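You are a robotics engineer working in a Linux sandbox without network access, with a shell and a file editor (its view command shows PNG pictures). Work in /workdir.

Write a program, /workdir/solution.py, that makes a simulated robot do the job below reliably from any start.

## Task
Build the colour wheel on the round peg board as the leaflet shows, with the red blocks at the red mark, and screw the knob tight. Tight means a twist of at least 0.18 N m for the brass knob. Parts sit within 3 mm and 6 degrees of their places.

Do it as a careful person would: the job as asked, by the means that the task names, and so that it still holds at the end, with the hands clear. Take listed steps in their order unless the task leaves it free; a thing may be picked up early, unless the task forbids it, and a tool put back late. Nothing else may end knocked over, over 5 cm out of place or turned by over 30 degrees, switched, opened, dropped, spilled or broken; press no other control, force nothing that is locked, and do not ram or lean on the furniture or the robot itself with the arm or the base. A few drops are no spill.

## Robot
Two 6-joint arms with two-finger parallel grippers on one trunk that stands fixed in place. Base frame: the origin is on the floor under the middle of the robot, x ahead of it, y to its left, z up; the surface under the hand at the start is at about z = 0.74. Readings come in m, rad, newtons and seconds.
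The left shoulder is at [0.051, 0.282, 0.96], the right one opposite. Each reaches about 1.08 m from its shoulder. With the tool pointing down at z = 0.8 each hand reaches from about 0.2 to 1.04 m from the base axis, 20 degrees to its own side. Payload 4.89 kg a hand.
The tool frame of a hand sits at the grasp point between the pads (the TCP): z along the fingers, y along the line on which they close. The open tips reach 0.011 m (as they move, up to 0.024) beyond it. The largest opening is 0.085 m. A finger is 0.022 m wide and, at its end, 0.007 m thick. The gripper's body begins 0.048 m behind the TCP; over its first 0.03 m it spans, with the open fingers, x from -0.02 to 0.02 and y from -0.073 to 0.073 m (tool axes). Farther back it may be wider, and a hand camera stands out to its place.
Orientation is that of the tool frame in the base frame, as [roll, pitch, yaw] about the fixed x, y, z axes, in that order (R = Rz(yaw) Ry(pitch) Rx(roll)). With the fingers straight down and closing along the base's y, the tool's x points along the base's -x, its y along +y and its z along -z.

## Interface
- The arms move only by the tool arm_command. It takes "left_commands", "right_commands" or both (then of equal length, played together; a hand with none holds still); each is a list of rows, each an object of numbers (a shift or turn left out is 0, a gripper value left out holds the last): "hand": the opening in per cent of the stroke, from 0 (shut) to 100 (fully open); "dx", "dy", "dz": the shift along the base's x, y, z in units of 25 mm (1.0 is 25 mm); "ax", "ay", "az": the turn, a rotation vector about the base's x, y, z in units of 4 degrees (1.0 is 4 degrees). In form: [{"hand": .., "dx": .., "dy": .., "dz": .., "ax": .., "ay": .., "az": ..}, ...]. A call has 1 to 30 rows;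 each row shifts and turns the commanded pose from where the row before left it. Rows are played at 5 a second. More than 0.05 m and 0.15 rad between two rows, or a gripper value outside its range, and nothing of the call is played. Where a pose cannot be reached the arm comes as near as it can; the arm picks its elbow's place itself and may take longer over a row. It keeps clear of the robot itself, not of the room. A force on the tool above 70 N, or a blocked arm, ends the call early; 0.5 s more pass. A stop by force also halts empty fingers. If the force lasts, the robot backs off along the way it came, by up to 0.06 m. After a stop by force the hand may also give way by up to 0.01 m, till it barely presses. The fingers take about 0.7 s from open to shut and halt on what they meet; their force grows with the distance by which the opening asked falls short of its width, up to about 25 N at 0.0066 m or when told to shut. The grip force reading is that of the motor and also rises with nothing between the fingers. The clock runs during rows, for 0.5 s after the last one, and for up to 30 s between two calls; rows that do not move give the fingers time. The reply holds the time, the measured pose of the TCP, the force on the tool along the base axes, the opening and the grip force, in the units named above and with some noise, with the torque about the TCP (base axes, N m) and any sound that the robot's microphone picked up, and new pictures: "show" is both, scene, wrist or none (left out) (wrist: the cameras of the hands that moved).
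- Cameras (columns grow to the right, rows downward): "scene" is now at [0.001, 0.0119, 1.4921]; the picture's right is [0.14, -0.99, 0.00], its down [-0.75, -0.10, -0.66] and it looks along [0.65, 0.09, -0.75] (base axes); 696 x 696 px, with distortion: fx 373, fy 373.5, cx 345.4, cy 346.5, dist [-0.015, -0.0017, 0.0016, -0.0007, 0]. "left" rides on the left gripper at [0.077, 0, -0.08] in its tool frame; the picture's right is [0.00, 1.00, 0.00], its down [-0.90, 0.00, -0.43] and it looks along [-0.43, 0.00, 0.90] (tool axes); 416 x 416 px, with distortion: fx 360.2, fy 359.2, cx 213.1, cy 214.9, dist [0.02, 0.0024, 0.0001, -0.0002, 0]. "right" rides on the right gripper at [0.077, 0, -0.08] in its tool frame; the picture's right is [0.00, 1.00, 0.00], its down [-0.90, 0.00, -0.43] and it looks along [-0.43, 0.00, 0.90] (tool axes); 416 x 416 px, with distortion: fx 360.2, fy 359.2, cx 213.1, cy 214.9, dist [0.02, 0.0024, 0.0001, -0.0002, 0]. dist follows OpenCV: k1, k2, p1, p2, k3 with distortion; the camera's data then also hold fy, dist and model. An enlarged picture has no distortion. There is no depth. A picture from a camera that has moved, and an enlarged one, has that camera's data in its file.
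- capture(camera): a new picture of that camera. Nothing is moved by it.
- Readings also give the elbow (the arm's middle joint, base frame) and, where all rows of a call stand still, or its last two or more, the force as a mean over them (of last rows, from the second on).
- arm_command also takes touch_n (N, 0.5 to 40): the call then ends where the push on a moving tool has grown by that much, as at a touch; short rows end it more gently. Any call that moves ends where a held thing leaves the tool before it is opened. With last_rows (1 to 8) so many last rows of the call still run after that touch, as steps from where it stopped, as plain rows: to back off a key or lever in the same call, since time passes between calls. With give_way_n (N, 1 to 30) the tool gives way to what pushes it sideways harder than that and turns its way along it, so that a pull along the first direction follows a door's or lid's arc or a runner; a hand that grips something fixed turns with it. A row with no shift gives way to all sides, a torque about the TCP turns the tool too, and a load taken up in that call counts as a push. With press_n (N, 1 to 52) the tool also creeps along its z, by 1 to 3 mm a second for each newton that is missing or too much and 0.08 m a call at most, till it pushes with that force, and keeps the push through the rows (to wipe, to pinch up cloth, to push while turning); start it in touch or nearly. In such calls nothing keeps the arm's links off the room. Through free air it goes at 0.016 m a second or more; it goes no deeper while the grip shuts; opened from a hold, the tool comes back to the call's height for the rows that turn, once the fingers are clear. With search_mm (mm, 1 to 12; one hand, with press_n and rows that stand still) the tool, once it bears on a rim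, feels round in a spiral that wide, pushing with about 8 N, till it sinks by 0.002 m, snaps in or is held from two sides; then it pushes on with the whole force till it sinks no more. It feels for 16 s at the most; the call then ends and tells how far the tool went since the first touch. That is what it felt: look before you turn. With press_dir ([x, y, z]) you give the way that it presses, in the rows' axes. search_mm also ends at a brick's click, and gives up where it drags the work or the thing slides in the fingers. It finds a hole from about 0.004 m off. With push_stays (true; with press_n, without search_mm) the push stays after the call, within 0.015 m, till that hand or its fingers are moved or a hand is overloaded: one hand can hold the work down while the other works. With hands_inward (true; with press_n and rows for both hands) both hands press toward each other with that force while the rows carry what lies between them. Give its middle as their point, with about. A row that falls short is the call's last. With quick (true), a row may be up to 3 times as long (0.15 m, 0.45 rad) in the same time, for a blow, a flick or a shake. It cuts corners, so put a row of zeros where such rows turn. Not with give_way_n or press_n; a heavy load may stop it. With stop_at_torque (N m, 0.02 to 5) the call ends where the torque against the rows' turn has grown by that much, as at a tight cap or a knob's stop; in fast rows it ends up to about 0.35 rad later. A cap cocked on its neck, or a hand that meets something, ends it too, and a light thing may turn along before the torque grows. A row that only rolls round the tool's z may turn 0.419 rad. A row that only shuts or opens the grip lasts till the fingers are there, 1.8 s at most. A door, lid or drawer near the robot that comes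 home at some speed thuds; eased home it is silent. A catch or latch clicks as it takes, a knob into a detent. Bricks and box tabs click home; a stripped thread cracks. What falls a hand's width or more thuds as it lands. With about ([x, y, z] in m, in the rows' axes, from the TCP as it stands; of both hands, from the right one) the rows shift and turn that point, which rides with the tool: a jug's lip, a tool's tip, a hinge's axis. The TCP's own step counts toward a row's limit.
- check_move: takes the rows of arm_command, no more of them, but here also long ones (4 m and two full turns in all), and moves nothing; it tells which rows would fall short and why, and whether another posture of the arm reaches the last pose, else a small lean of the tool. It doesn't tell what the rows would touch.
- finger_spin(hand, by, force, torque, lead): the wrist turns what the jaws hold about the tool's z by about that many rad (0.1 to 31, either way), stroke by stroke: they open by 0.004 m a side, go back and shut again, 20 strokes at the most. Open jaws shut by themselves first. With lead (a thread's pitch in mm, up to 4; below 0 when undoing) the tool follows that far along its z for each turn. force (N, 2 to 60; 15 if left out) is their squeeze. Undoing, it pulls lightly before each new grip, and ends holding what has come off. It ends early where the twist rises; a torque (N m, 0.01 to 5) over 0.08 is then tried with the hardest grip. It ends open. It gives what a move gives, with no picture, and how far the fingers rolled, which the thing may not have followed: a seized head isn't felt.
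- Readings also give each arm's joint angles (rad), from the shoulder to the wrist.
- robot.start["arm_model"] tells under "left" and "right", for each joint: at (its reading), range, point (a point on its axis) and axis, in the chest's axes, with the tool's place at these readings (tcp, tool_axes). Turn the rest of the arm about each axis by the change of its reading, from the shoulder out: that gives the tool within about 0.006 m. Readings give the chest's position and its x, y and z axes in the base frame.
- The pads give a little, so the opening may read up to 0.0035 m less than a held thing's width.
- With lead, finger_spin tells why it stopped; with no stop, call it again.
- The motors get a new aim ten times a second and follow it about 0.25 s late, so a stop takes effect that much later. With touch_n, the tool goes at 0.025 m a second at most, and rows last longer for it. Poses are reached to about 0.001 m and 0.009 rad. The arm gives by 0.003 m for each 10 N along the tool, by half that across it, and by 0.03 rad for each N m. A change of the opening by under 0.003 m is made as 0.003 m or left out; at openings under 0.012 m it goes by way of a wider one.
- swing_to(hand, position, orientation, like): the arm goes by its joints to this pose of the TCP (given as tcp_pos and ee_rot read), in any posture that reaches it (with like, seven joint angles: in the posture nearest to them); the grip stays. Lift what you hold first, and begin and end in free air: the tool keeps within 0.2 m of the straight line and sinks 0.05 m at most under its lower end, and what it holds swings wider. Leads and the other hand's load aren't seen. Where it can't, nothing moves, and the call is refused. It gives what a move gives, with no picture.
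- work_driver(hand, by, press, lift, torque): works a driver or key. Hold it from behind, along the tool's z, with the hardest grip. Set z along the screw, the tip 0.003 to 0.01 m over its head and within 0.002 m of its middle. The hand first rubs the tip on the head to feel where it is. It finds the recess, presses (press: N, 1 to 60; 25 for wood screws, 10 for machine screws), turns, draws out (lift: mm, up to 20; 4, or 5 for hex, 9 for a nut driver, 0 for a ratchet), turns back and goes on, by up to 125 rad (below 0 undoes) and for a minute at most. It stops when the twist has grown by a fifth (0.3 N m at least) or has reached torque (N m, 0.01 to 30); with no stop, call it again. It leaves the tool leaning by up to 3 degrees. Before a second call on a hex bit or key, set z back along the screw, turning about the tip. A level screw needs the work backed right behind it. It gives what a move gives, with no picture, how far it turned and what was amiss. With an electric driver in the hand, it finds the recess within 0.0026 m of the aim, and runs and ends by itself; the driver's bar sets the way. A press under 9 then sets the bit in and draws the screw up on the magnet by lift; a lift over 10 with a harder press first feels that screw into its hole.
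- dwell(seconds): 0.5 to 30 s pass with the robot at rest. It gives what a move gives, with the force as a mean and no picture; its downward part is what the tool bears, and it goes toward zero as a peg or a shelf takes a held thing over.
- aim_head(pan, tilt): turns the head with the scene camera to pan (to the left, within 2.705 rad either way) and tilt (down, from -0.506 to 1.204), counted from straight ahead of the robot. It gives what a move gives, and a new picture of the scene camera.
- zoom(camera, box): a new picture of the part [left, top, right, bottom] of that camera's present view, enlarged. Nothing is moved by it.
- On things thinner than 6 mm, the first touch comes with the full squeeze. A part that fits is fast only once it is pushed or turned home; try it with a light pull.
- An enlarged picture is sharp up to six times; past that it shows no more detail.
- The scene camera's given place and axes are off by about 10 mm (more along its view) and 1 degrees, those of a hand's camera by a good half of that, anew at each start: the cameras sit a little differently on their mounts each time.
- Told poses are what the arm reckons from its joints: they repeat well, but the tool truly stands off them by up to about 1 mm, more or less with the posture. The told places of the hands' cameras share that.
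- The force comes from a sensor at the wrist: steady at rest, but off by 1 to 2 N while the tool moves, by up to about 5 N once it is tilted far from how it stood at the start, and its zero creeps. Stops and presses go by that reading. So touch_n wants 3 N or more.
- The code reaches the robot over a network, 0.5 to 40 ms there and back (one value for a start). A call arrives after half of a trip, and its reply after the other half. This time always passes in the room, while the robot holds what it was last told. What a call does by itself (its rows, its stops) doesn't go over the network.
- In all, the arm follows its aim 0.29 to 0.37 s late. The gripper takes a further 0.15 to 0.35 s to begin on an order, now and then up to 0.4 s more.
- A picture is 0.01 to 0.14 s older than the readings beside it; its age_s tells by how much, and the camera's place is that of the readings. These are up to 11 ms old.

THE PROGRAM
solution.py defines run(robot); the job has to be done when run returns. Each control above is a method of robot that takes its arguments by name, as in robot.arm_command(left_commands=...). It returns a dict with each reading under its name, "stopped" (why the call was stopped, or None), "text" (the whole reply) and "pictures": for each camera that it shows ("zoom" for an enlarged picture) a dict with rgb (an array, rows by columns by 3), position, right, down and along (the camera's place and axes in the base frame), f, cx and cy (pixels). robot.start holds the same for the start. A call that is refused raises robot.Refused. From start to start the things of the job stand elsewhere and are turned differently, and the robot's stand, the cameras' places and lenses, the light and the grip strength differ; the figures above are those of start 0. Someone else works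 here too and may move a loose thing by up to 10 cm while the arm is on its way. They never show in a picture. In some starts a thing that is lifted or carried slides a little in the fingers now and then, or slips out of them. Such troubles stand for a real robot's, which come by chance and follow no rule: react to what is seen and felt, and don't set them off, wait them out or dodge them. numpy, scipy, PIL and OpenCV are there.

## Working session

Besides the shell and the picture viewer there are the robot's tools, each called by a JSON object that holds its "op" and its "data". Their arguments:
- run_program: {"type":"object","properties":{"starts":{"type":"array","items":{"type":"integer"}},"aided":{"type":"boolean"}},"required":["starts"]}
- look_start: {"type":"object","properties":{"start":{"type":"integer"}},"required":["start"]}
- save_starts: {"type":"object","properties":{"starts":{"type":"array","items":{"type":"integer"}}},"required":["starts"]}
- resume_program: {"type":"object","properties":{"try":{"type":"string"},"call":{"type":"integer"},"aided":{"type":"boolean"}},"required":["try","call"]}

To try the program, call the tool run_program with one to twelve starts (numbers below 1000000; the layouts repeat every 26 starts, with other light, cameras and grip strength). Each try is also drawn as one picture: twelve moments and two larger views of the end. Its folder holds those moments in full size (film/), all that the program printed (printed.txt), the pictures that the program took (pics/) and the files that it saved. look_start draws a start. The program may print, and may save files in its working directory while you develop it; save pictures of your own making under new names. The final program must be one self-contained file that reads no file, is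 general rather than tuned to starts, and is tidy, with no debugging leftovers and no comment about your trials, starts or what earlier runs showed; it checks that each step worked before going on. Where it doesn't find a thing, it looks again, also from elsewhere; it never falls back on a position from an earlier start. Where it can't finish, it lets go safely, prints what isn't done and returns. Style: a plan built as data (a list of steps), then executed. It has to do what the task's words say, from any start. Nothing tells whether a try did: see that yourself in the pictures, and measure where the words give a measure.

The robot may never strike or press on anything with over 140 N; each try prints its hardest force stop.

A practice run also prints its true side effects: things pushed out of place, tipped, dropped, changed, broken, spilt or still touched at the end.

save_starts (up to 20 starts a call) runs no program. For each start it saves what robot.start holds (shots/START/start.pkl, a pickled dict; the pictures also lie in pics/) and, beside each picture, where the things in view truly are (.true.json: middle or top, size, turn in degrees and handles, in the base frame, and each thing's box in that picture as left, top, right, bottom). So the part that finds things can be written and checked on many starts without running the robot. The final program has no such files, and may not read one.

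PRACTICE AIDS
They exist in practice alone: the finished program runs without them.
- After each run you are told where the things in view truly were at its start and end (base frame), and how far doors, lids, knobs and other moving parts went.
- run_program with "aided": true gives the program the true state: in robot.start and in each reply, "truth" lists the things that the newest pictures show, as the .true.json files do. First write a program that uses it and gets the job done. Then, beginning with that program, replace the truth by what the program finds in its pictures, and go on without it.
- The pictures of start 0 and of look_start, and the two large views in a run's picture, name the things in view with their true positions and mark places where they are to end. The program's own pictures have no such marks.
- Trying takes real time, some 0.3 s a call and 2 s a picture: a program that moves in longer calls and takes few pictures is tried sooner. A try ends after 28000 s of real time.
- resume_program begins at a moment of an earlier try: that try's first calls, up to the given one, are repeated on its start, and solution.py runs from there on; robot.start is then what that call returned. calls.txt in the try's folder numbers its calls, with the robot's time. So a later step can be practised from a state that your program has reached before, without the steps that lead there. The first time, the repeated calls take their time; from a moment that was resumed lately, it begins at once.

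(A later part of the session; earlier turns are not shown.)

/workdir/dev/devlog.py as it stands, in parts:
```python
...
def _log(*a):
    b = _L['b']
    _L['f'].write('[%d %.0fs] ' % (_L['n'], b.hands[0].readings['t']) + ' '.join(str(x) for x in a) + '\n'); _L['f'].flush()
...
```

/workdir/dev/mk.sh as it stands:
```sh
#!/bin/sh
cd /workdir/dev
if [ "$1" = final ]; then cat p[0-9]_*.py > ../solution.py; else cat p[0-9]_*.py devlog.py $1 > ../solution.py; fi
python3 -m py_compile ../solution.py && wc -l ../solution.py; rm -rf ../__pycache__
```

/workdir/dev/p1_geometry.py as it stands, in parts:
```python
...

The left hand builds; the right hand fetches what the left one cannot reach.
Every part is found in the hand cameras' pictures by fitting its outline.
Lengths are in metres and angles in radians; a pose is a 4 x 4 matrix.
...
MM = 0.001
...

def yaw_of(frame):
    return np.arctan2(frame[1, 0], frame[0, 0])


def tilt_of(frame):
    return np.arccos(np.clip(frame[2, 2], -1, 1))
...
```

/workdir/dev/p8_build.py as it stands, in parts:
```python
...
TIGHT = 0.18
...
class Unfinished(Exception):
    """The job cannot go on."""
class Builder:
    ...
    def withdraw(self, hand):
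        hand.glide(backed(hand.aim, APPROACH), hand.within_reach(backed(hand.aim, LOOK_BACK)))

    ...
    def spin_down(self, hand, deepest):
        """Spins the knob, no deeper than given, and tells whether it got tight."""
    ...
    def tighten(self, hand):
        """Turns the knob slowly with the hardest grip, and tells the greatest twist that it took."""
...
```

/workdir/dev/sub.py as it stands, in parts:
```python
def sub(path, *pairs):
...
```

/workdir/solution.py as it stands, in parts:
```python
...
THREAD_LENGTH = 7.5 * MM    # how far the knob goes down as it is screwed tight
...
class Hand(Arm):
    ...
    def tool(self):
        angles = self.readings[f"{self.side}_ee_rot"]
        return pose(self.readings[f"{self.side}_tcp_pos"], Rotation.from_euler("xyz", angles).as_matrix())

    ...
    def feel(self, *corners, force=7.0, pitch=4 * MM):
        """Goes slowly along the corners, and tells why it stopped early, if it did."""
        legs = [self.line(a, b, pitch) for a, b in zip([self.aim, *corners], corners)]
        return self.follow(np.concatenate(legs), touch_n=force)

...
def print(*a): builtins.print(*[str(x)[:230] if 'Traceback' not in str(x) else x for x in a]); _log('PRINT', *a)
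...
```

```bash
cd /workdir/dev; cat p8_build.py
```

```text
# ---------------------------------------------------------------- the steps

TRIES = 12
LOOK_UP = 25 * MM
# Distance and slant of the pictures in each round of a search over the table.
SEARCH_VIEWS = ((0.33, 0.2), (0.26, 0.5), (0.2, 0.1))
# Roll, distance and slant of the pictures from which a hand camera's true place is found.
CALIBRATION_VIEWS = ((0, 0.32, 0.2), (-1.1, 0.24, 0.3), (-2.2, 0.28, 0.1), (-0.4, 0.24, 0.8),
                     (0, 0.21, 0.1), (1.1, 0.24, 0.4), (2.2, 0.28, 0.1))
THREAD_PITCH = 1.25
TIGHT = 0.18
NOWHERE = np.zeros((0, 3))


class Unfinished(Exception):
    """The job cannot go on."""


class Builder:
    def __init__(self, robot):
        self.robot = robot
        self.world = World()
        readings = dict(robot.start)
        self.hands = [Hand(side, robot, readings) for side in ("left", "right")]
        self.origin = None

    # ------------------------------------------------------------ getting about

    def travel(self, hand, goal, gap=None):
        for other in self.hands:
            if other is not hand and other.is_out:
                other.glide(*route(self.world, other, other.home, other.gap))
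        hand.glide(*route(self.world, hand, goal, gap or 0), gap=gap)

    def stand_clear(self):
        for hand in self.hands:
            if hand.is_out:
                hand.glide(*([hand.home] if self.world.board is None else route(self.world, hand, hand.home, hand.gap)))

    def look_at(self, hand, point, distance, roll=None, slant=0.0, bearing=None):
        """A picture of the point from the hand's camera, or None if it cannot get there."""
        tool = viewpoint(self.world, hand, point, distance, roll, slant, bearing)
        if tool is None:
            return None
        self.travel(hand, tool, None if hand.part else STROKE)
        return hand.look()

    def look_around(self, point):
        """Slanted pictures of the point from three sides."""
        hand = self.nearer_hand(point)
        ahead = np.arctan2(*(point - hand.shoulder)[1::-1])
        views = [self.look_at(hand, point, 0.22, slant=0.6, bearing=ahead + side) for side in (-2.0, 0, 2.0)]
        return [view for view in views if view]

    def nearer_hand(self, point):
        return min(self.hands, key=lambda hand: norm(point - hand.shoulder) - 0.08 * hand.is_out)

    def head_view(self, point, span=None):
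        """A picture from the head of the table about the point, enlarged to the span if one is given."""
        x, y, z = point - self.robot.start["pictures"]["scene"]["position"]
        reply = self.robot.aim_head(pan=float(np.arctan2(y, x)), tilt=float(np.arctan2(-z, np.hypot(x, y))))
        view = View(reply["pictures"]["scene"], np.eye(4))
        if span:
            half = min(view.focal[0] * span / 2 / norm((x, y, z)), 0.48 * len(view.rgb))
            box = [round(float(v)) for v in (*(view.centre - half), *(view.centre + half))]
            view = View(self.robot.zoom(camera="scene", box=box)["pictures"]["zoom"], np.eye(4))
        table = level_grid(point - (0.15, 0.4, 0), point + (0.15, 0.4, 0), point[2], 0.01)
        view.white = white_of([view], table.reshape(-1, 3))
        return view

    # ------------------------------------------------------------ finding things

    def locate_board(self):
        """Finds the board roughly with the head."""
        world = self.world
        self.stand_clear()
        for x, y in ((0.85, 0), (0.85, 0.35), (0.85, -0.35), (0.65, 0)):
            view = self.head_view(np.array([x, y, world.level]), span=1.3)
            board = find_board([view], world.level + BOARD_HEIGHT, world.seated())
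            if board is not None:
                world.board = board
                return
        raise Mishap("the board is not to be seen")

    def chart_table(self):
        """Charts what stands about, after lining the head's camera up with all that is known."""
        world = self.world
        self.stand_clear()
        view = self.head_view(world.board[:3, 3] - BOARD_HEIGHT * UP, span=1.3)
        seen = find_board([view], world.board[2, 3], world.seated())
        camera = view.told if seen is None else shifted(view.told, (world.board - seen)[:3, 3])
        edges = np.concatenate([moved_edges(world.board, RIM_AND_MARK)]
                               + [moved_edges(part.frame, part.kind.solid.edges[::2]) for part in world.loose()])
        fit_edges([(view, edges, ())], lambda values: [(camera @ nudge(values), np.eye(4))],
                  [0.01, 0.01, 0.02] + [DEG] * 3, (22, 16, 10, 6, 3, 2))
        world.chart(view)

    def calibrate(self, side):
        """Finds the true place of a hand's camera, and of the board, from pictures of the board."""
        world = self.world
        hand = next(hand for hand in self.hands if hand.side == side)
        views = [self.look_at(hand, world.board[:3, 3], distance, roll, slant)
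                 for roll, distance, slant in CALIBRATION_VIEWS]
        views = [view for view in views if view]
        mount = world.sight_board(views)
        if mount is None:
            self.locate_board()
            raise Mishap(f"the {side} camera does not see the board")
        mount = world.calibrate(views, mount, level_known=self.origin is not None)
        if mount is None:
            raise Mishap(f"the {side} camera's pictures of the board do not agree")
        hand.mount, hand.white = mount, views[0].white
        if self.origin is None:
            self.origin, world.level = world.board, world.board[2, 3] - BOARD_HEIGHT

    def sweep(self, near, distance, slant):
        """Pictures of the table, one after another and outward from a point."""
        world = self.world
        y = world.board[1, 3]
        grid = level_grid((0.67, y - 0.57), (1.06, y + 0.58), world.level, 0.19).reshape(-1, 3)
        points = [point for point in (near, *grid) if norm((world.top - point)[:, :2], axis=1).min() < 0.07]
        for point in sorted(points, key=lambda point: norm((point - near) * (0.6, 1, 0))):
            view = self.look_at(self.nearer_hand(point), point, distance, slant=slant)
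            if view:
                world.observe(view)
                yield view

    def survey(self):
        """Looks over the table until all parts have been seen."""
        world = self.world
        for distance, slant in SEARCH_VIEWS:
            for view in self.sweep(np.array([0.6, 1.0, world.level]), distance, slant):
                for part in world.lost():
                    world.discover(view, part)
                if not world.lost():
                    return self.chart_table()
            self.chart_table()

    def seek(self, part):
        """Looks for a part that has been moved or has fallen, and finds how it lies."""
        world = self.world
        near = (*(world.board[:2, 3] if part.last_seen is None else part.last_seen[:2]), world.level)
        for distance, slant in SEARCH_VIEWS:
            ruled_out = []
            for view in self.sweep(np.array(near), distance, slant):
                spot = world.glimpse(view, part, ruled_out)
                if spot is None:
                    continue
                ruled_out.append(spot)
                views = self.look_around(spot)
                if views:
                    world.identify([view, *views], part, spot)
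                for close in views:
                    world.observe(close, but=part)
                if part not in world.lost():
                    return
        raise Unfinished(f"the {part.name} is not to be found")

    def take_stock(self):
        """Makes sure that the hands are empty and that the place of every part is known."""
        self.empty_hands()
        while self.world.lost():
            self.seek(self.world.lost()[0])
        if self.world.uncharted:
            self.chart_table()

    def refind_board(self, hand):
        """Finds the board from high above after it has left its place."""
        world = self.world
        for slant in (0.2, 0.6):
            view = self.look_at(hand, world.board[:3, 3], 0.38, slant=slant)
            if view and hand.part:
                view.screens.append((hand.part.kind.solid, hand.tool @ hand.hold))
            guess = view and find_board([view], world.board[2, 3], world.seated())
            if guess is not None:
                world.board = guess
                if world.track_board(view, reaches=(12, 8, 4, 2, 1.5)):
                    return
        raise Mishap("the board is not where it was")

    # ------------------------------------------------------------ taking and leaving

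    def take(self, part, move):
        hand, grip, world = move.hand, move.grip, self.world
        planned, lift = world.place_of(part), lift_of(world, part)
        self.travel(hand, hand.within_reach(backed(planned @ grip.tool, LOOK_BACK)), grip.width + OPEN_TO_TAKE)
        view = hand.look()
        fit = confirm([view], part, planned, world.bodies(part), (12, 7, 4, 2, 1.5))
        world.observe(view, but=part)
        if not fit or part.strays(fit.frame, planned) > 6 * MM:
            part.lose(planned)
            raise Mishap(f"the {part.name} is not where it was")
        part.frame, part.seated = fit.frame, False
        tool = part.frame @ grip.tool
        hand.glide(backed(tool, APPROACH))
        stopped = hand.feel(tool, pitch=5 * MM)
        if not stopped:
            hand.set_gap(0)
        if stopped or abs(hand.gap - grip.width) > 4 * MM:
            self.leave(hand, grip.width + OPEN_TO_TAKE)
            part.lose(fit.frame)
            part.failures += 1
            raise Mishap(f"the fingers did not get round the {part.name}")
        hand.part, hand.hold, part.frame = part, inv(hand.tool) @ fit.frame, None
        hand.hold[1, 3] = inv(grip.tool)[1, 3]
        hand.glide(hand.within_reach(raised(hand.aim, lift)))

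    def withdraw(self, hand):
        hand.glide(backed(hand.aim, APPROACH), hand.within_reach(backed(hand.aim, LOOK_BACK)))

    def leave(self, hand, gap):
        hand.part = None
        hand.set_gap(gap)
        self.withdraw(hand)

    def carry(self, hand, target, rise):
        """Brings the held part over the target, and sees how it now sits in the fingers.

        Returns the picture, or None if the part cannot be made out in it.
        """
        self.travel(hand, hand.within_reach(raised(target @ inv(hand.hold), rise + LOOK_UP)))
        view, tool, solid = hand.look(), hand.tool, hand.part.kind.solid
        frame = find_held(view, solid, tool @ hand.hold, tool @ pose((fingertip(hand.gap) - 5 * MM) * UP))
        if frame is None:
            return None
        hand.hold = inv(tool) @ frame
        view.screens.append((solid, frame))
        return view

    def set_down(self, hand, target):
        part, world, hold = hand.part, self.world, hand.hold
        view = self.carry(hand, target, LIFT)
        if part.strays(hand.hold, hold) > 3 * MM:
            raise Mishap(f"the {part.name} has slid in the fingers")
        tool = target @ inv(hand.hold)
        hand.glide(raised(tool, 10 * MM if view else LIFT))
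        hand.feel(tool, pitch=2.5 * MM)
        part.frame = target
        if not view or part.failures or tilt_of(target) > DEG or hand.tool[2, 3] > tool[2, 3] + 3 * MM:
            part.lose(target)
        self.leave(hand, hand.gap + OPEN_TO_LEAVE)
        world.observe(hand.look())

    def over_seat(self, hand):
        """The pose in its seat to which the held part can go."""
        part, margin = hand.part, 2.5 * MM
        seats = spun(raised(self.world.board @ part.seat, margin), part.kind)
        move = Planner(self.world, self.hands, part).from_hand(hand, seats, rise_of(part) - 2 * margin)
        if move is None:
            raise Mishap(f"the {part.name} cannot go to its seat as it is held")
        return raised(move.target, -margin)

    def insert(self, hand, target):
        """Lowers the held part toward its seat, and tells whether it went in."""
        part, rise = hand.part, rise_of(hand.part)
        view = self.carry(hand, target, rise)
        if not view:
            raise Mishap(f"the {part.name} sits askew in the fingers")
        if not self.world.track_board(view, but=part):
            self.refind_board(hand)
            return False
        target = self.over_seat(hand)
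        tool = target @ inv(hand.hold)
        aside = np.zeros(3) if part.kind.is_round else 2 * MM * target[:3, 0]
        neck = raised(tool, rise - 3 * MM if part.kind.is_round else part.kind.floor + 1.5 * MM)
        hand.glide(shifted(raised(tool, rise), aside))
        hand.feel(shifted(neck, aside), neck, tool, force=10, pitch=3.5 * MM)
        home = tool[2, 3] + 3 * MM
        if hand.tool[2, 3] > home:
            hand.search()
        if hand.tool[2, 3] > home:
            hand.glide(raised(hand.aim, rise + tool[2, 3] - hand.aim[2, 3]))
            return False
        return True

    def put_in(self, hand, target):
        part = hand.part
        for _ in range(3):
            if self.insert(hand, target):
                break
            target = self.over_seat(hand)
        else:
            part.failures += 1
            raise Mishap(f"the {part.name} does not go in")
        part.seated = True
        self.leave(hand, part.kind.width + OPEN_TO_LEAVE)
        self.check_seat(hand, part)

    def is_seated(self, hand, part):
        """Whether the part is seen in its seat: from where the hand is, or else from all around."""
        world, view = self.world, hand.look()
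        if not world.track_board(view, but=part):
            self.refind_board(hand)
        elif world.in_seat([view], part):
            return True
        return world.in_seat(self.look_around(part.middle(world.board @ part.seat)), part)

    def check_seat(self, hand, part):
        if not self.is_seated(hand, part):
            part.lose(self.world.board @ part.seat)
            raise Mishap(f"the {part.name} is not in its seat")

    def screw_tight(self, name):
        """Spins the knob down its thread, and then turns it until it takes the twist that is asked for."""
        world, knob = self.world, self.world.named(name)
        self.fit(name)
        move = Planner(world, self.hands, knob).to_seat(world.board @ knob.seat)
        if move is None:
            raise Unfinished(f"no hand can get at the {name}")
        hand = move.hand
        self.travel(hand, hand.within_reach(backed(move.target @ move.grip.tool, LOOK_BACK)), KNOB.width + OPEN_TO_TAKE)
        self.check_seat(hand, knob)
        tool = self.world.board @ knob.seat @ move.grip.tool
        hand.glide(backed(tool, APPROACH))
        is_tight = not hand.feel(tool) and self.spin_down(hand, tool[2, 3] - THREAD_LENGTH - 4 * MM)
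        self.withdraw(hand)
        if not is_tight:
            raise Mishap(f"the {name} did not get tight")
        knob.seat = raised(knob.seat, -THREAD_LENGTH)
        if not self.is_seated(hand, knob):
            raise Unfinished(f"the {name} is tight, but not down on the discs")

    def spin_down(self, hand, deepest):
        """Spins the knob, no deeper than given, and tells whether it got tight."""
        for _ in range(6):
            angle = min(2 * np.pi * (hand.tool[2, 3] - deepest) / (THREAD_PITCH * MM), 31)
            if angle < 1:
                break
            reply = hand.call("finger_spin", hand=hand.side, by=angle, force=12, torque=0.07, lead=THREAD_PITCH)
            hand.aim = hand.tool
            if reply["stopped"] and self.tighten(hand) >= 1.1 * TIGHT:
                return True
        return False

    def tighten(self, hand):
        """Turns the knob slowly with the hardest grip, and tells the greatest twist that it took."""
        hand.glide(hand.aim @ flat(0, 0, 0, -1.5 - hand.roll(hand.aim)))
        rest = hand.twist
        hand.set_gap(0)
        most = 0.0
        for _ in range(30):
            hand.follow([hand.aim @ flat(0, 0, 0, 3 * DEG)])
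            most = max(most, hand.twist - rest)
            if most > 1.4 * TIGHT:
                break
        hand.set_gap(KNOB.width + OPEN_TO_TAKE)
        return most

    def draw_board(self):
        """Draws the board by its post to where the arms reach all of its empty seats."""
        world = self.world
        for _ in range(6):
            self.take_stock()
            shift, in_the_way = board_shift(world, self.hands, self.origin)
            if shift is None:
                raise Unfinished("the board is out of reach")
            if not shift.any():
                return
            if in_the_way:
                self.put_aside(in_the_way[0], apply(shifted(world.board, shift), BOARD.skin))
            else:
                self.pull_post(shift)

    def pull_post(self, shift):
        world = self.world
        move = to_post(world, self.hands, shift)
        if move is None:
            raise Unfinished("no hand can get at the post")
        hand, grip = move.hand, move.grip
        self.travel(hand, hand.within_reach(backed(world.board @ grip.tool, LOOK_BACK)), grip.width + 2 * OPEN_TO_TAKE)
        if not world.track_board(hand.look()):
            return self.refind_board(hand)
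        tool = world.board @ grip.tool
        hand.glide(backed(tool, APPROACH))
        if not hand.feel(tool, pitch=5 * MM):
            hand.set_gap(0)
            hand.feel(shifted(tool, shift), force=25, pitch=4 * MM)
            world.board = shifted(world.board, (hand.tool - tool)[:3, 3] * (1, 1, 0))
        self.leave(hand, grip.width + 2 * OPEN_TO_TAKE)
        if not world.track_board(hand.look(), reaches=(10, 6, 3, 2, 1.5)):
            self.refind_board(hand)

    def put_aside(self, part, keep_out=NOWHERE):
        """Takes a part to a better spot; where no hand can get at it, a neighbour goes first."""
        crowd = [part, *self.world.neighbours(part)[:6]]
        for other, bold in [(other, False) for other in crowd] + [(part, True)]:
            planner = Planner(self.world, self.hands, other, bold)
            move = planner.to_handy_spot(keep_out) or planner.to_open_spot(keep_out)
            if move:
                self.take(other, move)
                return self.set_down(move.hand, move.target)
            keep_out = np.vstack([keep_out, part.frame[:3, 3] + ring(0.08, 0)])
        raise Unfinished(f"no hand can get at the {part.name}")

    def empty_hands(self):
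        """Sets down what the hands still hold, and marks as lost what has slipped out of them."""
        for hand in self.hands:
            part = hand.part
            if part and hand.gap < 5 * MM:
                part.lose(hand.tool @ hand.hold)
                hand.part = None
            elif part:
                move = Planner(self.world, self.hands, part).to_open_spot(NOWHERE, holder=hand)
                if move is None:
                    raise Unfinished(f"there is no room to set down the {part.name}")
                self.set_down(hand, move.target)

    def fit(self, name):
        """Brings a part to its seat, by way of the table where it has to be turned or handed over.

        Parts that lie astray on the board go first, and then any earlier part that had to make way for them.
        """
        world = self.world
        due = world.parts[:world.parts.index(world.named(name)) + 1]
        for _ in range(2 * TRIES):
            self.draw_board()
            part = next((part for part in due if not part.seated), None)
            if part is None:
                return
            strays = [other for other in world.loose() if other is not part and world.on_board(other)]
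            move = None if strays else Planner(world, self.hands, part).to_seat(part.frame)
            if move:
                self.take(part, move)
                self.put_in(move.hand, move.target)
            else:
                self.put_aside(strays[0] if strays else part)
        raise Unfinished(f"the {name} cannot be brought to its seat")

    def give_up(self):
        """Lets go of everything, as gently as it can, and takes the hands away."""
        with suppress(Mishap, Unfinished):
            self.empty_hands()
        for hand in self.hands:
            with suppress(Mishap):
                if hand.part:
                    hand.feel(pose((*hand.aim[:2, 3], self.world.level), hand.aim[:3, :3]), force=5)
                self.leave(hand, max(hand.gap + OPEN_TO_LEAVE, 20 * MM))
        with suppress(Mishap):
            self.stand_clear()


PLAN = [
    ("find the board", Builder.locate_board),
    ("chart the table", Builder.chart_table),
    ("calibrate the left camera", Builder.calibrate, "left"),
    ("chart the table anew", Builder.chart_table),
    ("calibrate the right camera", Builder.calibrate, "right"),
    ("find the parts", Builder.survey),
    *((f"fit the {part.name}", Builder.fit, part.name) for part in kit()),
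    ("screw the knob tight", Builder.screw_tight, "brass knob"),
    ("stand clear", Builder.stand_clear),
]


def perform(builder, title, step, *arguments):
    """Does one step of the plan, and begins it again after a mishap."""
    for _ in range(TRIES):
        try:
            return step(builder, *arguments)
        except Mishap as mishap:
            print(f"{title}: {mishap}")
    raise Unfinished("it went wrong too often")


def run(robot):
    builder = Builder(robot)
    for index, row in enumerate(PLAN):
        try:
            perform(builder, *row)
        except Exception as reason:
            builder.give_up()
            print(f"Stopped: {reason}. Not done: " + "; ".join(title for title, *_ in PLAN[index:]))
            return
    print("The wheel is built and the knob is tight.")
```

```bash
cd /workdir/dev; cat devlog.py | head -120; cat sub.py; ls ../shots 2>/dev/null | tr '\n' ' '; ls .. 
```

```text
# ======== development only ========
import pickle, time, traceback, copy
np.set_printoptions(precision=2, suppress=True, linewidth=200)
_L = dict(states={}, views=[], n=0, b=None, f=None)
def _log(*a):
    b = _L['b']
    _L['f'].write('[%d %.0fs] ' % (_L['n'], b.hands[0].readings['t']) + ' '.join(str(x) for x in a) + '\n'); _L['f'].flush()
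def _snap(b):
    w = b.world
    return dict(level=w.level, board=w.board, parts=[(p.name, p.frame, p.seated) for p in w.parts], origin=b.origin,
                hands=[(h.mount, h.white, h.part and h.part.name, None if h.hold is None else h.hold.copy(), h.aim) for h in b.hands])
def _wrap(owner, name, after):
    inner = owner[name] if isinstance(owner, dict) else getattr(owner, name)
    def outer(*a, **k):
        r = inner(*a, **k); after(r, *a, **k); return r
    if isinstance(owner, dict): owner[name] = outer
    else: setattr(owner, name, outer)
    return inner, outer
def _d(a, b):
    m = inv(a) @ b
    return '%s mm %s deg' % (m[:3, 3] * 1e3, rotvec(m) / DEG)
class _Robot:
    def __init__(s, r): s._r = r; s.start = r.start; s.Refused = r.Refused
    def __getattr__(s, name):
        def f(**k):
            r = getattr(s._r, name)(**k); _L['n'] += 1
            if r.get('stopped'): _log('STOP', name, r['stopped'][:110].replace('the force on the tool changed by as much as was asked; the commanded pose now lies o', 'touch'), [r[k[:-9] + '_tcp_pos'] for k in k if k.endswith('_commands')])
            x = [l for l in r['text'].split('\n') if not l.startswith(('left', 'right', 'chest', 'head', 't:', 'stopped in'))]
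            if x and name not in ('capture', 'zoom', 'aim_head'): _log('TEXT', str(x)[:250])
            if name in ('aim_head', 'zoom'): _L['views'].append(dict(n=_L['n'], cam='scene', pic=list(r['pictures'].values())[0], snap=_snap(_L['b'])))
            if name == 'capture': _L['views'].append(dict(n=_L['n'], cam=k['camera'], pic=r['pictures'][k['camera']], snap=_snap(_L['b']), state={a: v for a, v in _L['b'].hands[0].readings.items() if a.startswith(k['camera']) or a == 't'}))
            return r
        return f
def _ln(m, f):
    d = lambda t: '%+.0f/%+.0f' % (np.degrees(np.arcsin(t[2, 0])), np.degrees(np.arcsin(t[2, 1])))
    return '%s %s>%s w %.0f to %s cost %.0f' % (m.hand.side, d(f @ m.grip.tool), d(m.target @ m.grip.tool), m.grip.width * 1e3, m.target[:2, 3], m.cost)
_take = Builder.take
def _take2(s, part, move):
    f = s.world.place_of(part); _log('TAKE', part.name, f[:3, 3] * 1e3, _face(part, f), _ln(move, f), _face(part, move.target)); _L['states'][_L['n']] = pickle.dumps((_snap(s), s.world.clutter, s.world.bare, s.world.top)); _take(s, part, move)
Builder.take = _take2
_hold = Builder.carry
def _hold2(s, hand, *a):
    h = hand.hold.copy(); v = _hold(s, hand, *a); f = fit_pose([View(_L['views'][-1]['pic'], hand.mount, fingers(hand.tool, hand.gap))], hand.part.kind.solid.edges, hand.tool @ hand.hold, [1e-5] * 6, (1.5,))
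    _log('  hold', bool(v), _d(h, hand.hold), 'gap', hand.gap, 'sup %.2f' % f.support); return v
Builder.carry = _hold2
def _face(p, f):
    n = p.kind.faces[(p.kind.faces @ f[2, :3]).argmin()]
    return ('up' if n[2] < -.9 else 'over' if n[2] > .9 else 'side' if p.kind.is_round else 'long' if n[0] > .9 else 'short' if n[0] < -.9 else 'end') + '%+.0f' % np.degrees(np.arccos(min(1, -n @ f[2, :3])))
_wrap(World, 'glimpse', lambda r, s, v, p, o: r is not None and _log('  glimpse', p.name, r * 1e3))
_wrap(World, 'identify', lambda r, s, v, p, o: _log('FOUND' if p not in s.lost() else '  nothing', p.name, len(v), p.seated or p.frame is not None and (p.middle(p.frame) * 1e3, _face(p, p.frame))))
_wrap(Part, 'lose', lambda r, p, f: _log('  lost', p.name))
_wrap(Builder, 'tighten', lambda r, s, h: _log('  twist', r, h.tool[:3, 3] * 1e3))
_wrap(Builder, 'pull_post', lambda r, s, sh: _log('PULLED', sh * 1e3, s.world.board[:3, 3] * 1e3))
_wrap(globals(), 'fit_edges', lambda r, *a, **k: _L.update(fit=r))
_tb = World.track_board
def _tb2(s, view, *a, **k):
    b = s.board; r = _tb(s, view, *a, **k); _log('  board', r, _d(b, s.board), 'sup %.2f n %d' % (_L['fit'].support, _L['fit'].count)); return r
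World.track_board = _tb2
_wrap(World, 'in_seat', lambda r, s, v, p: _log('  seat', p.name, r, len(v), 'sup %.2f n %d' % (_L['fit'].support, _L['fit'].count), _L['fit'].values * (1e3, 1e3, 1e3, 57, 57, 57)))
_wrap(Builder, 'insert', lambda r, s, h, t: _log('  insert', r, '%.1f mm' % (((h.tool @ h.hold)[2, 3] - t[2, 3]) * 1e3), 'F', h.readings[h.side + '_force'], 'aim-tool', _d(h.aim, h.tool)))
_wrap(Builder, 'calibrate', lambda r, s, side: _log('CAL', side, _d(np.eye(4), s.hands[side == 'right'].mount), 'board', s.world.board[:3, 3] * 1e3, '%.2f' % (yaw_of(s.world.board) / DEG), 'sup %.2f' % _L['fit'].support))
def _fol(r, h, tools, *a, **k):
    if not r and norm(h.tool[:3, 3] - tools[-1][:3, 3]) > 1.5 * MM: _log('  astray', h.side, _d(tools[-1], h.tool), 'slack %.0f' % (1e3 * h.slack(tools[-1])))
_wrap(Hand, 'follow', _fol)
_run = run
_gu = Builder.give_up
def _gu2(s):
    _log('GIVEUP', traceback.format_exc()[-700:]); _L['states'][_L['n']] = pickle.dumps((_snap(s), s.world.clutter, s.world.bare, s.world.top)); _gu(s)
Builder.give_up = _gu2
_init = Builder.__init__
def _init2(s, robot):
    _init(s, robot); _L['b'] = s
    if RESUME:
        snap, s.world.clutter, s.world.bare, s.world.top = pickle.loads(RESUME)
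        s.world.level, s.world.board, s.origin = snap['level'], snap['board'], snap['origin']
        s.world.parts = [s.world.named(n) for n, _, _ in snap['parts']]
        for p, (_, f, z) in zip(s.world.parts, snap['parts']): p.frame, p.seated = f, z
        for h, (m, w, n, hold, aim) in zip(s.hands, snap['hands']): h.mount, h.white, h.aim, h.lens = m, w, aim if norm((aim - h.tool)[:3]) < .02 else h.tool, START['lens']
        PLAN[:] = [r for r in PLAN if r[1].__name__ != 'fit' or r[2] in [p.name for p in s.world.parts]][:CUT]
Builder.__init__ = _init2
import builtins
def print(*a): builtins.print(*[str(x)[:230] if 'Traceback' not in str(x) else x for x in a]); _log('PRINT', *a)
def run(robot):
    _L['f'] = open('log.txt', 'w'); t = time.process_time()
    PLAN[:] = [(r[0], getattr(Builder, r[1].__name__), *r[2:]) for r in PLAN]
    if RESUME:
        del PLAN[:6]; robot.start.setdefault('arm_model', START['arm_model']); robot.start['pictures'] = {c: dict(p, rgb=np.zeros((9, 9, 3))) for c, p in START['pictures'].items()}
    try:
        _run(_Robot(robot))
    except Exception:
        print(traceback.format_exc()[-900:])
    print('cpu %.0f s, robot %.0f s, %d calls' % (time.process_time() - t, _L['b'].hands[0].readings['t'], _L['n']))
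    for l in _L['views']: l['pic'] = dict(l['pic'], rgb=cv2.imencode('.png', l['pic']['rgb'])[1])
    pickle.dump(_L['states'], open('states.pkl', 'wb'))
    for k in range(0, len(_L['views']), 90): pickle.dump(_L['views'][k:k + 90], open('views%d.pkl' % (k // 90), 'wb'))
RESUME = None
CUT = None
def sub(path, *pairs):
    s=open(path).read()
    for a,b in pairs:
        if isinstance(a,tuple):
            i=s.index(a[0]); j=s.index(a[1],i) if a[1] else len(s); s=s[:i]+b+s[j:]
        else:
            assert s.count(a)==1,(path,a,s.count(a)); s=s.replace(a,b)
    open(path,'w').write(s)
0 1 10 104 105 106 107 11 2 26 27 28 29 3 30 31 32 33 34 35 36 37 4 5 52 53 54 55 56 57 58 59 6 60 61 62 63 7 78 79 8 80 81 82 83 84 85 86 87 88 89 9 dev
lay.py
pics
runs
shots
solution.py
start0
```

```bash
cd /workdir/dev; python3 - <<'E'
from sub import sub
sub('p1_geometry.py',("The left hand builds; the right hand fetches what the left one cannot reach.\n","One hand works at a time; a part goes from one to the other by way of the table.\n"))
sub('p8_build.py',
("""        is_tight = not hand.feel(tool) and self.spin_down(hand, tool[2, 3] - THREAD_LENGTH - 4 * MM)
        self.withdraw(hand)
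        if not is_tight:
""","""        twist = None if hand.feel(tool) else self.spin_down(hand, tool[2, 3] - THREAD_LENGTH - 4 * MM)
        self.withdraw(hand)
        if twist is None:
"""),
("""            raise Unfinished(f"the {name} is tight, but not down on the discs")
""","""            raise Unfinished(f"the {name} is tight, but not down on the discs")
        print(f"The {name} took a twist of {twist:.2f} N m.")
"""),
('''and tells whether it got tight."""''','''and tells the twist with which it got tight; or None."""'''),
("""            if reply["stopped"] and self.tighten(hand) >= 1.1 * TIGHT:
                return True
        return False
""","""            twist = self.tighten(hand) if reply["stopped"] else 0.0
            if twist >= 1.1 * TIGHT:
                return twist
        return None
"""))
E
./mk.sh final; python3 - <<'E'
import ast,re,collections
s=open('/workdir/solution.py').read()
t=ast.parse(s)
names=set()
for n in ast.walk(t):
    if isinstance(n,(ast.FunctionDef,ast.ClassDef)): names.add(n.name)
    if isinstance(n,ast.Name) and isinstance(n.ctx,ast.Store): names.add(n.id)
    if isinstance(n,ast.Attribute) and isinstance(n.ctx,ast.Store): names.add(n.attr)
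    if isinstance(n,ast.alias): names.add(n.asname or n.name)
    if isinstance(n,ast.arg): names.add(n.arg)
c=collections.Counter(re.findall(r'\w+',s))
print([n for n in names if c[n]<2])
for f in ast.walk(t):
    if isinstance(f,ast.FunctionDef):
        loads={n.id for n in ast.walk(f) if isinstance(n,ast.Name) and isinstance(n.ctx,ast.Load)}
        st={n.id for n in ast.walk(f) if isinstance(n,ast.Name) and isinstance(n.ctx,ast.Store)}|{a.arg for a in f.args.args}
        u=st-loads-{'_','self'}
        if u: print(f.name,u)
E
awk 'length>120' ../solution.py; ./mk.sh
```

```text
1951 ../solution.py
['run', 'yaw_of', '__post_init__']
2050 ../solution.py
```

```bash
cd /workdir/dev; python3 - <<'E'
from sub import sub
sub('p1_geometry.py',("""def yaw_of(frame):
    return np.arctan2(frame[1, 0], frame[0, 0])


""",""))
sub('devlog.py',("def _log(*a):","def yaw_of(frame): return np.arctan2(frame[1, 0], frame[0, 0])\ndef _log(*a):"))
E
grep -l yaw_of *.py | tr '\n' ' '; cat common.py | head -30; ./mk.sh
```

```text
a4.py b2.py c3.py d3.py devlog.py import pickle, sys, time, glob, os
for f in sorted(glob.glob('/workdir/dev/p[0-9]_*.py')): exec(compile(open(f).read(),f,'exec'))
np.set_printoptions(precision=2, suppress=True, linewidth=170)
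def draw(view,items,scale=2):
    im=cv2.resize(view.rgb.astype(np.uint8),None,fx=scale,fy=scale,interpolation=cv2.INTER_CUBIC)
    for edges,frame,*b in items:
        for p in visible_edges(view,edges,frame,*b)[1]:
            cv2.circle(im,tuple(np.round((p+0.5)*scale-0.5).astype(int).tolist()),0,(0,255,0),-1)
    return im
def show(ims,cols,name='m',s=1):
    ims=list(ims)+[np.zeros_like(ims[0])]*(-len(ims)%cols)
    im=np.vstack([np.hstack(ims[i:i+cols]) for i in range(0,len(ims),cols)])
    cv2.imwrite(f'/workdir/pics/{name}.png',cv2.resize(im[...,::-1],None,fx=s,fy=s,interpolation=cv2.INTER_AREA))
2047 ../solution.py
```

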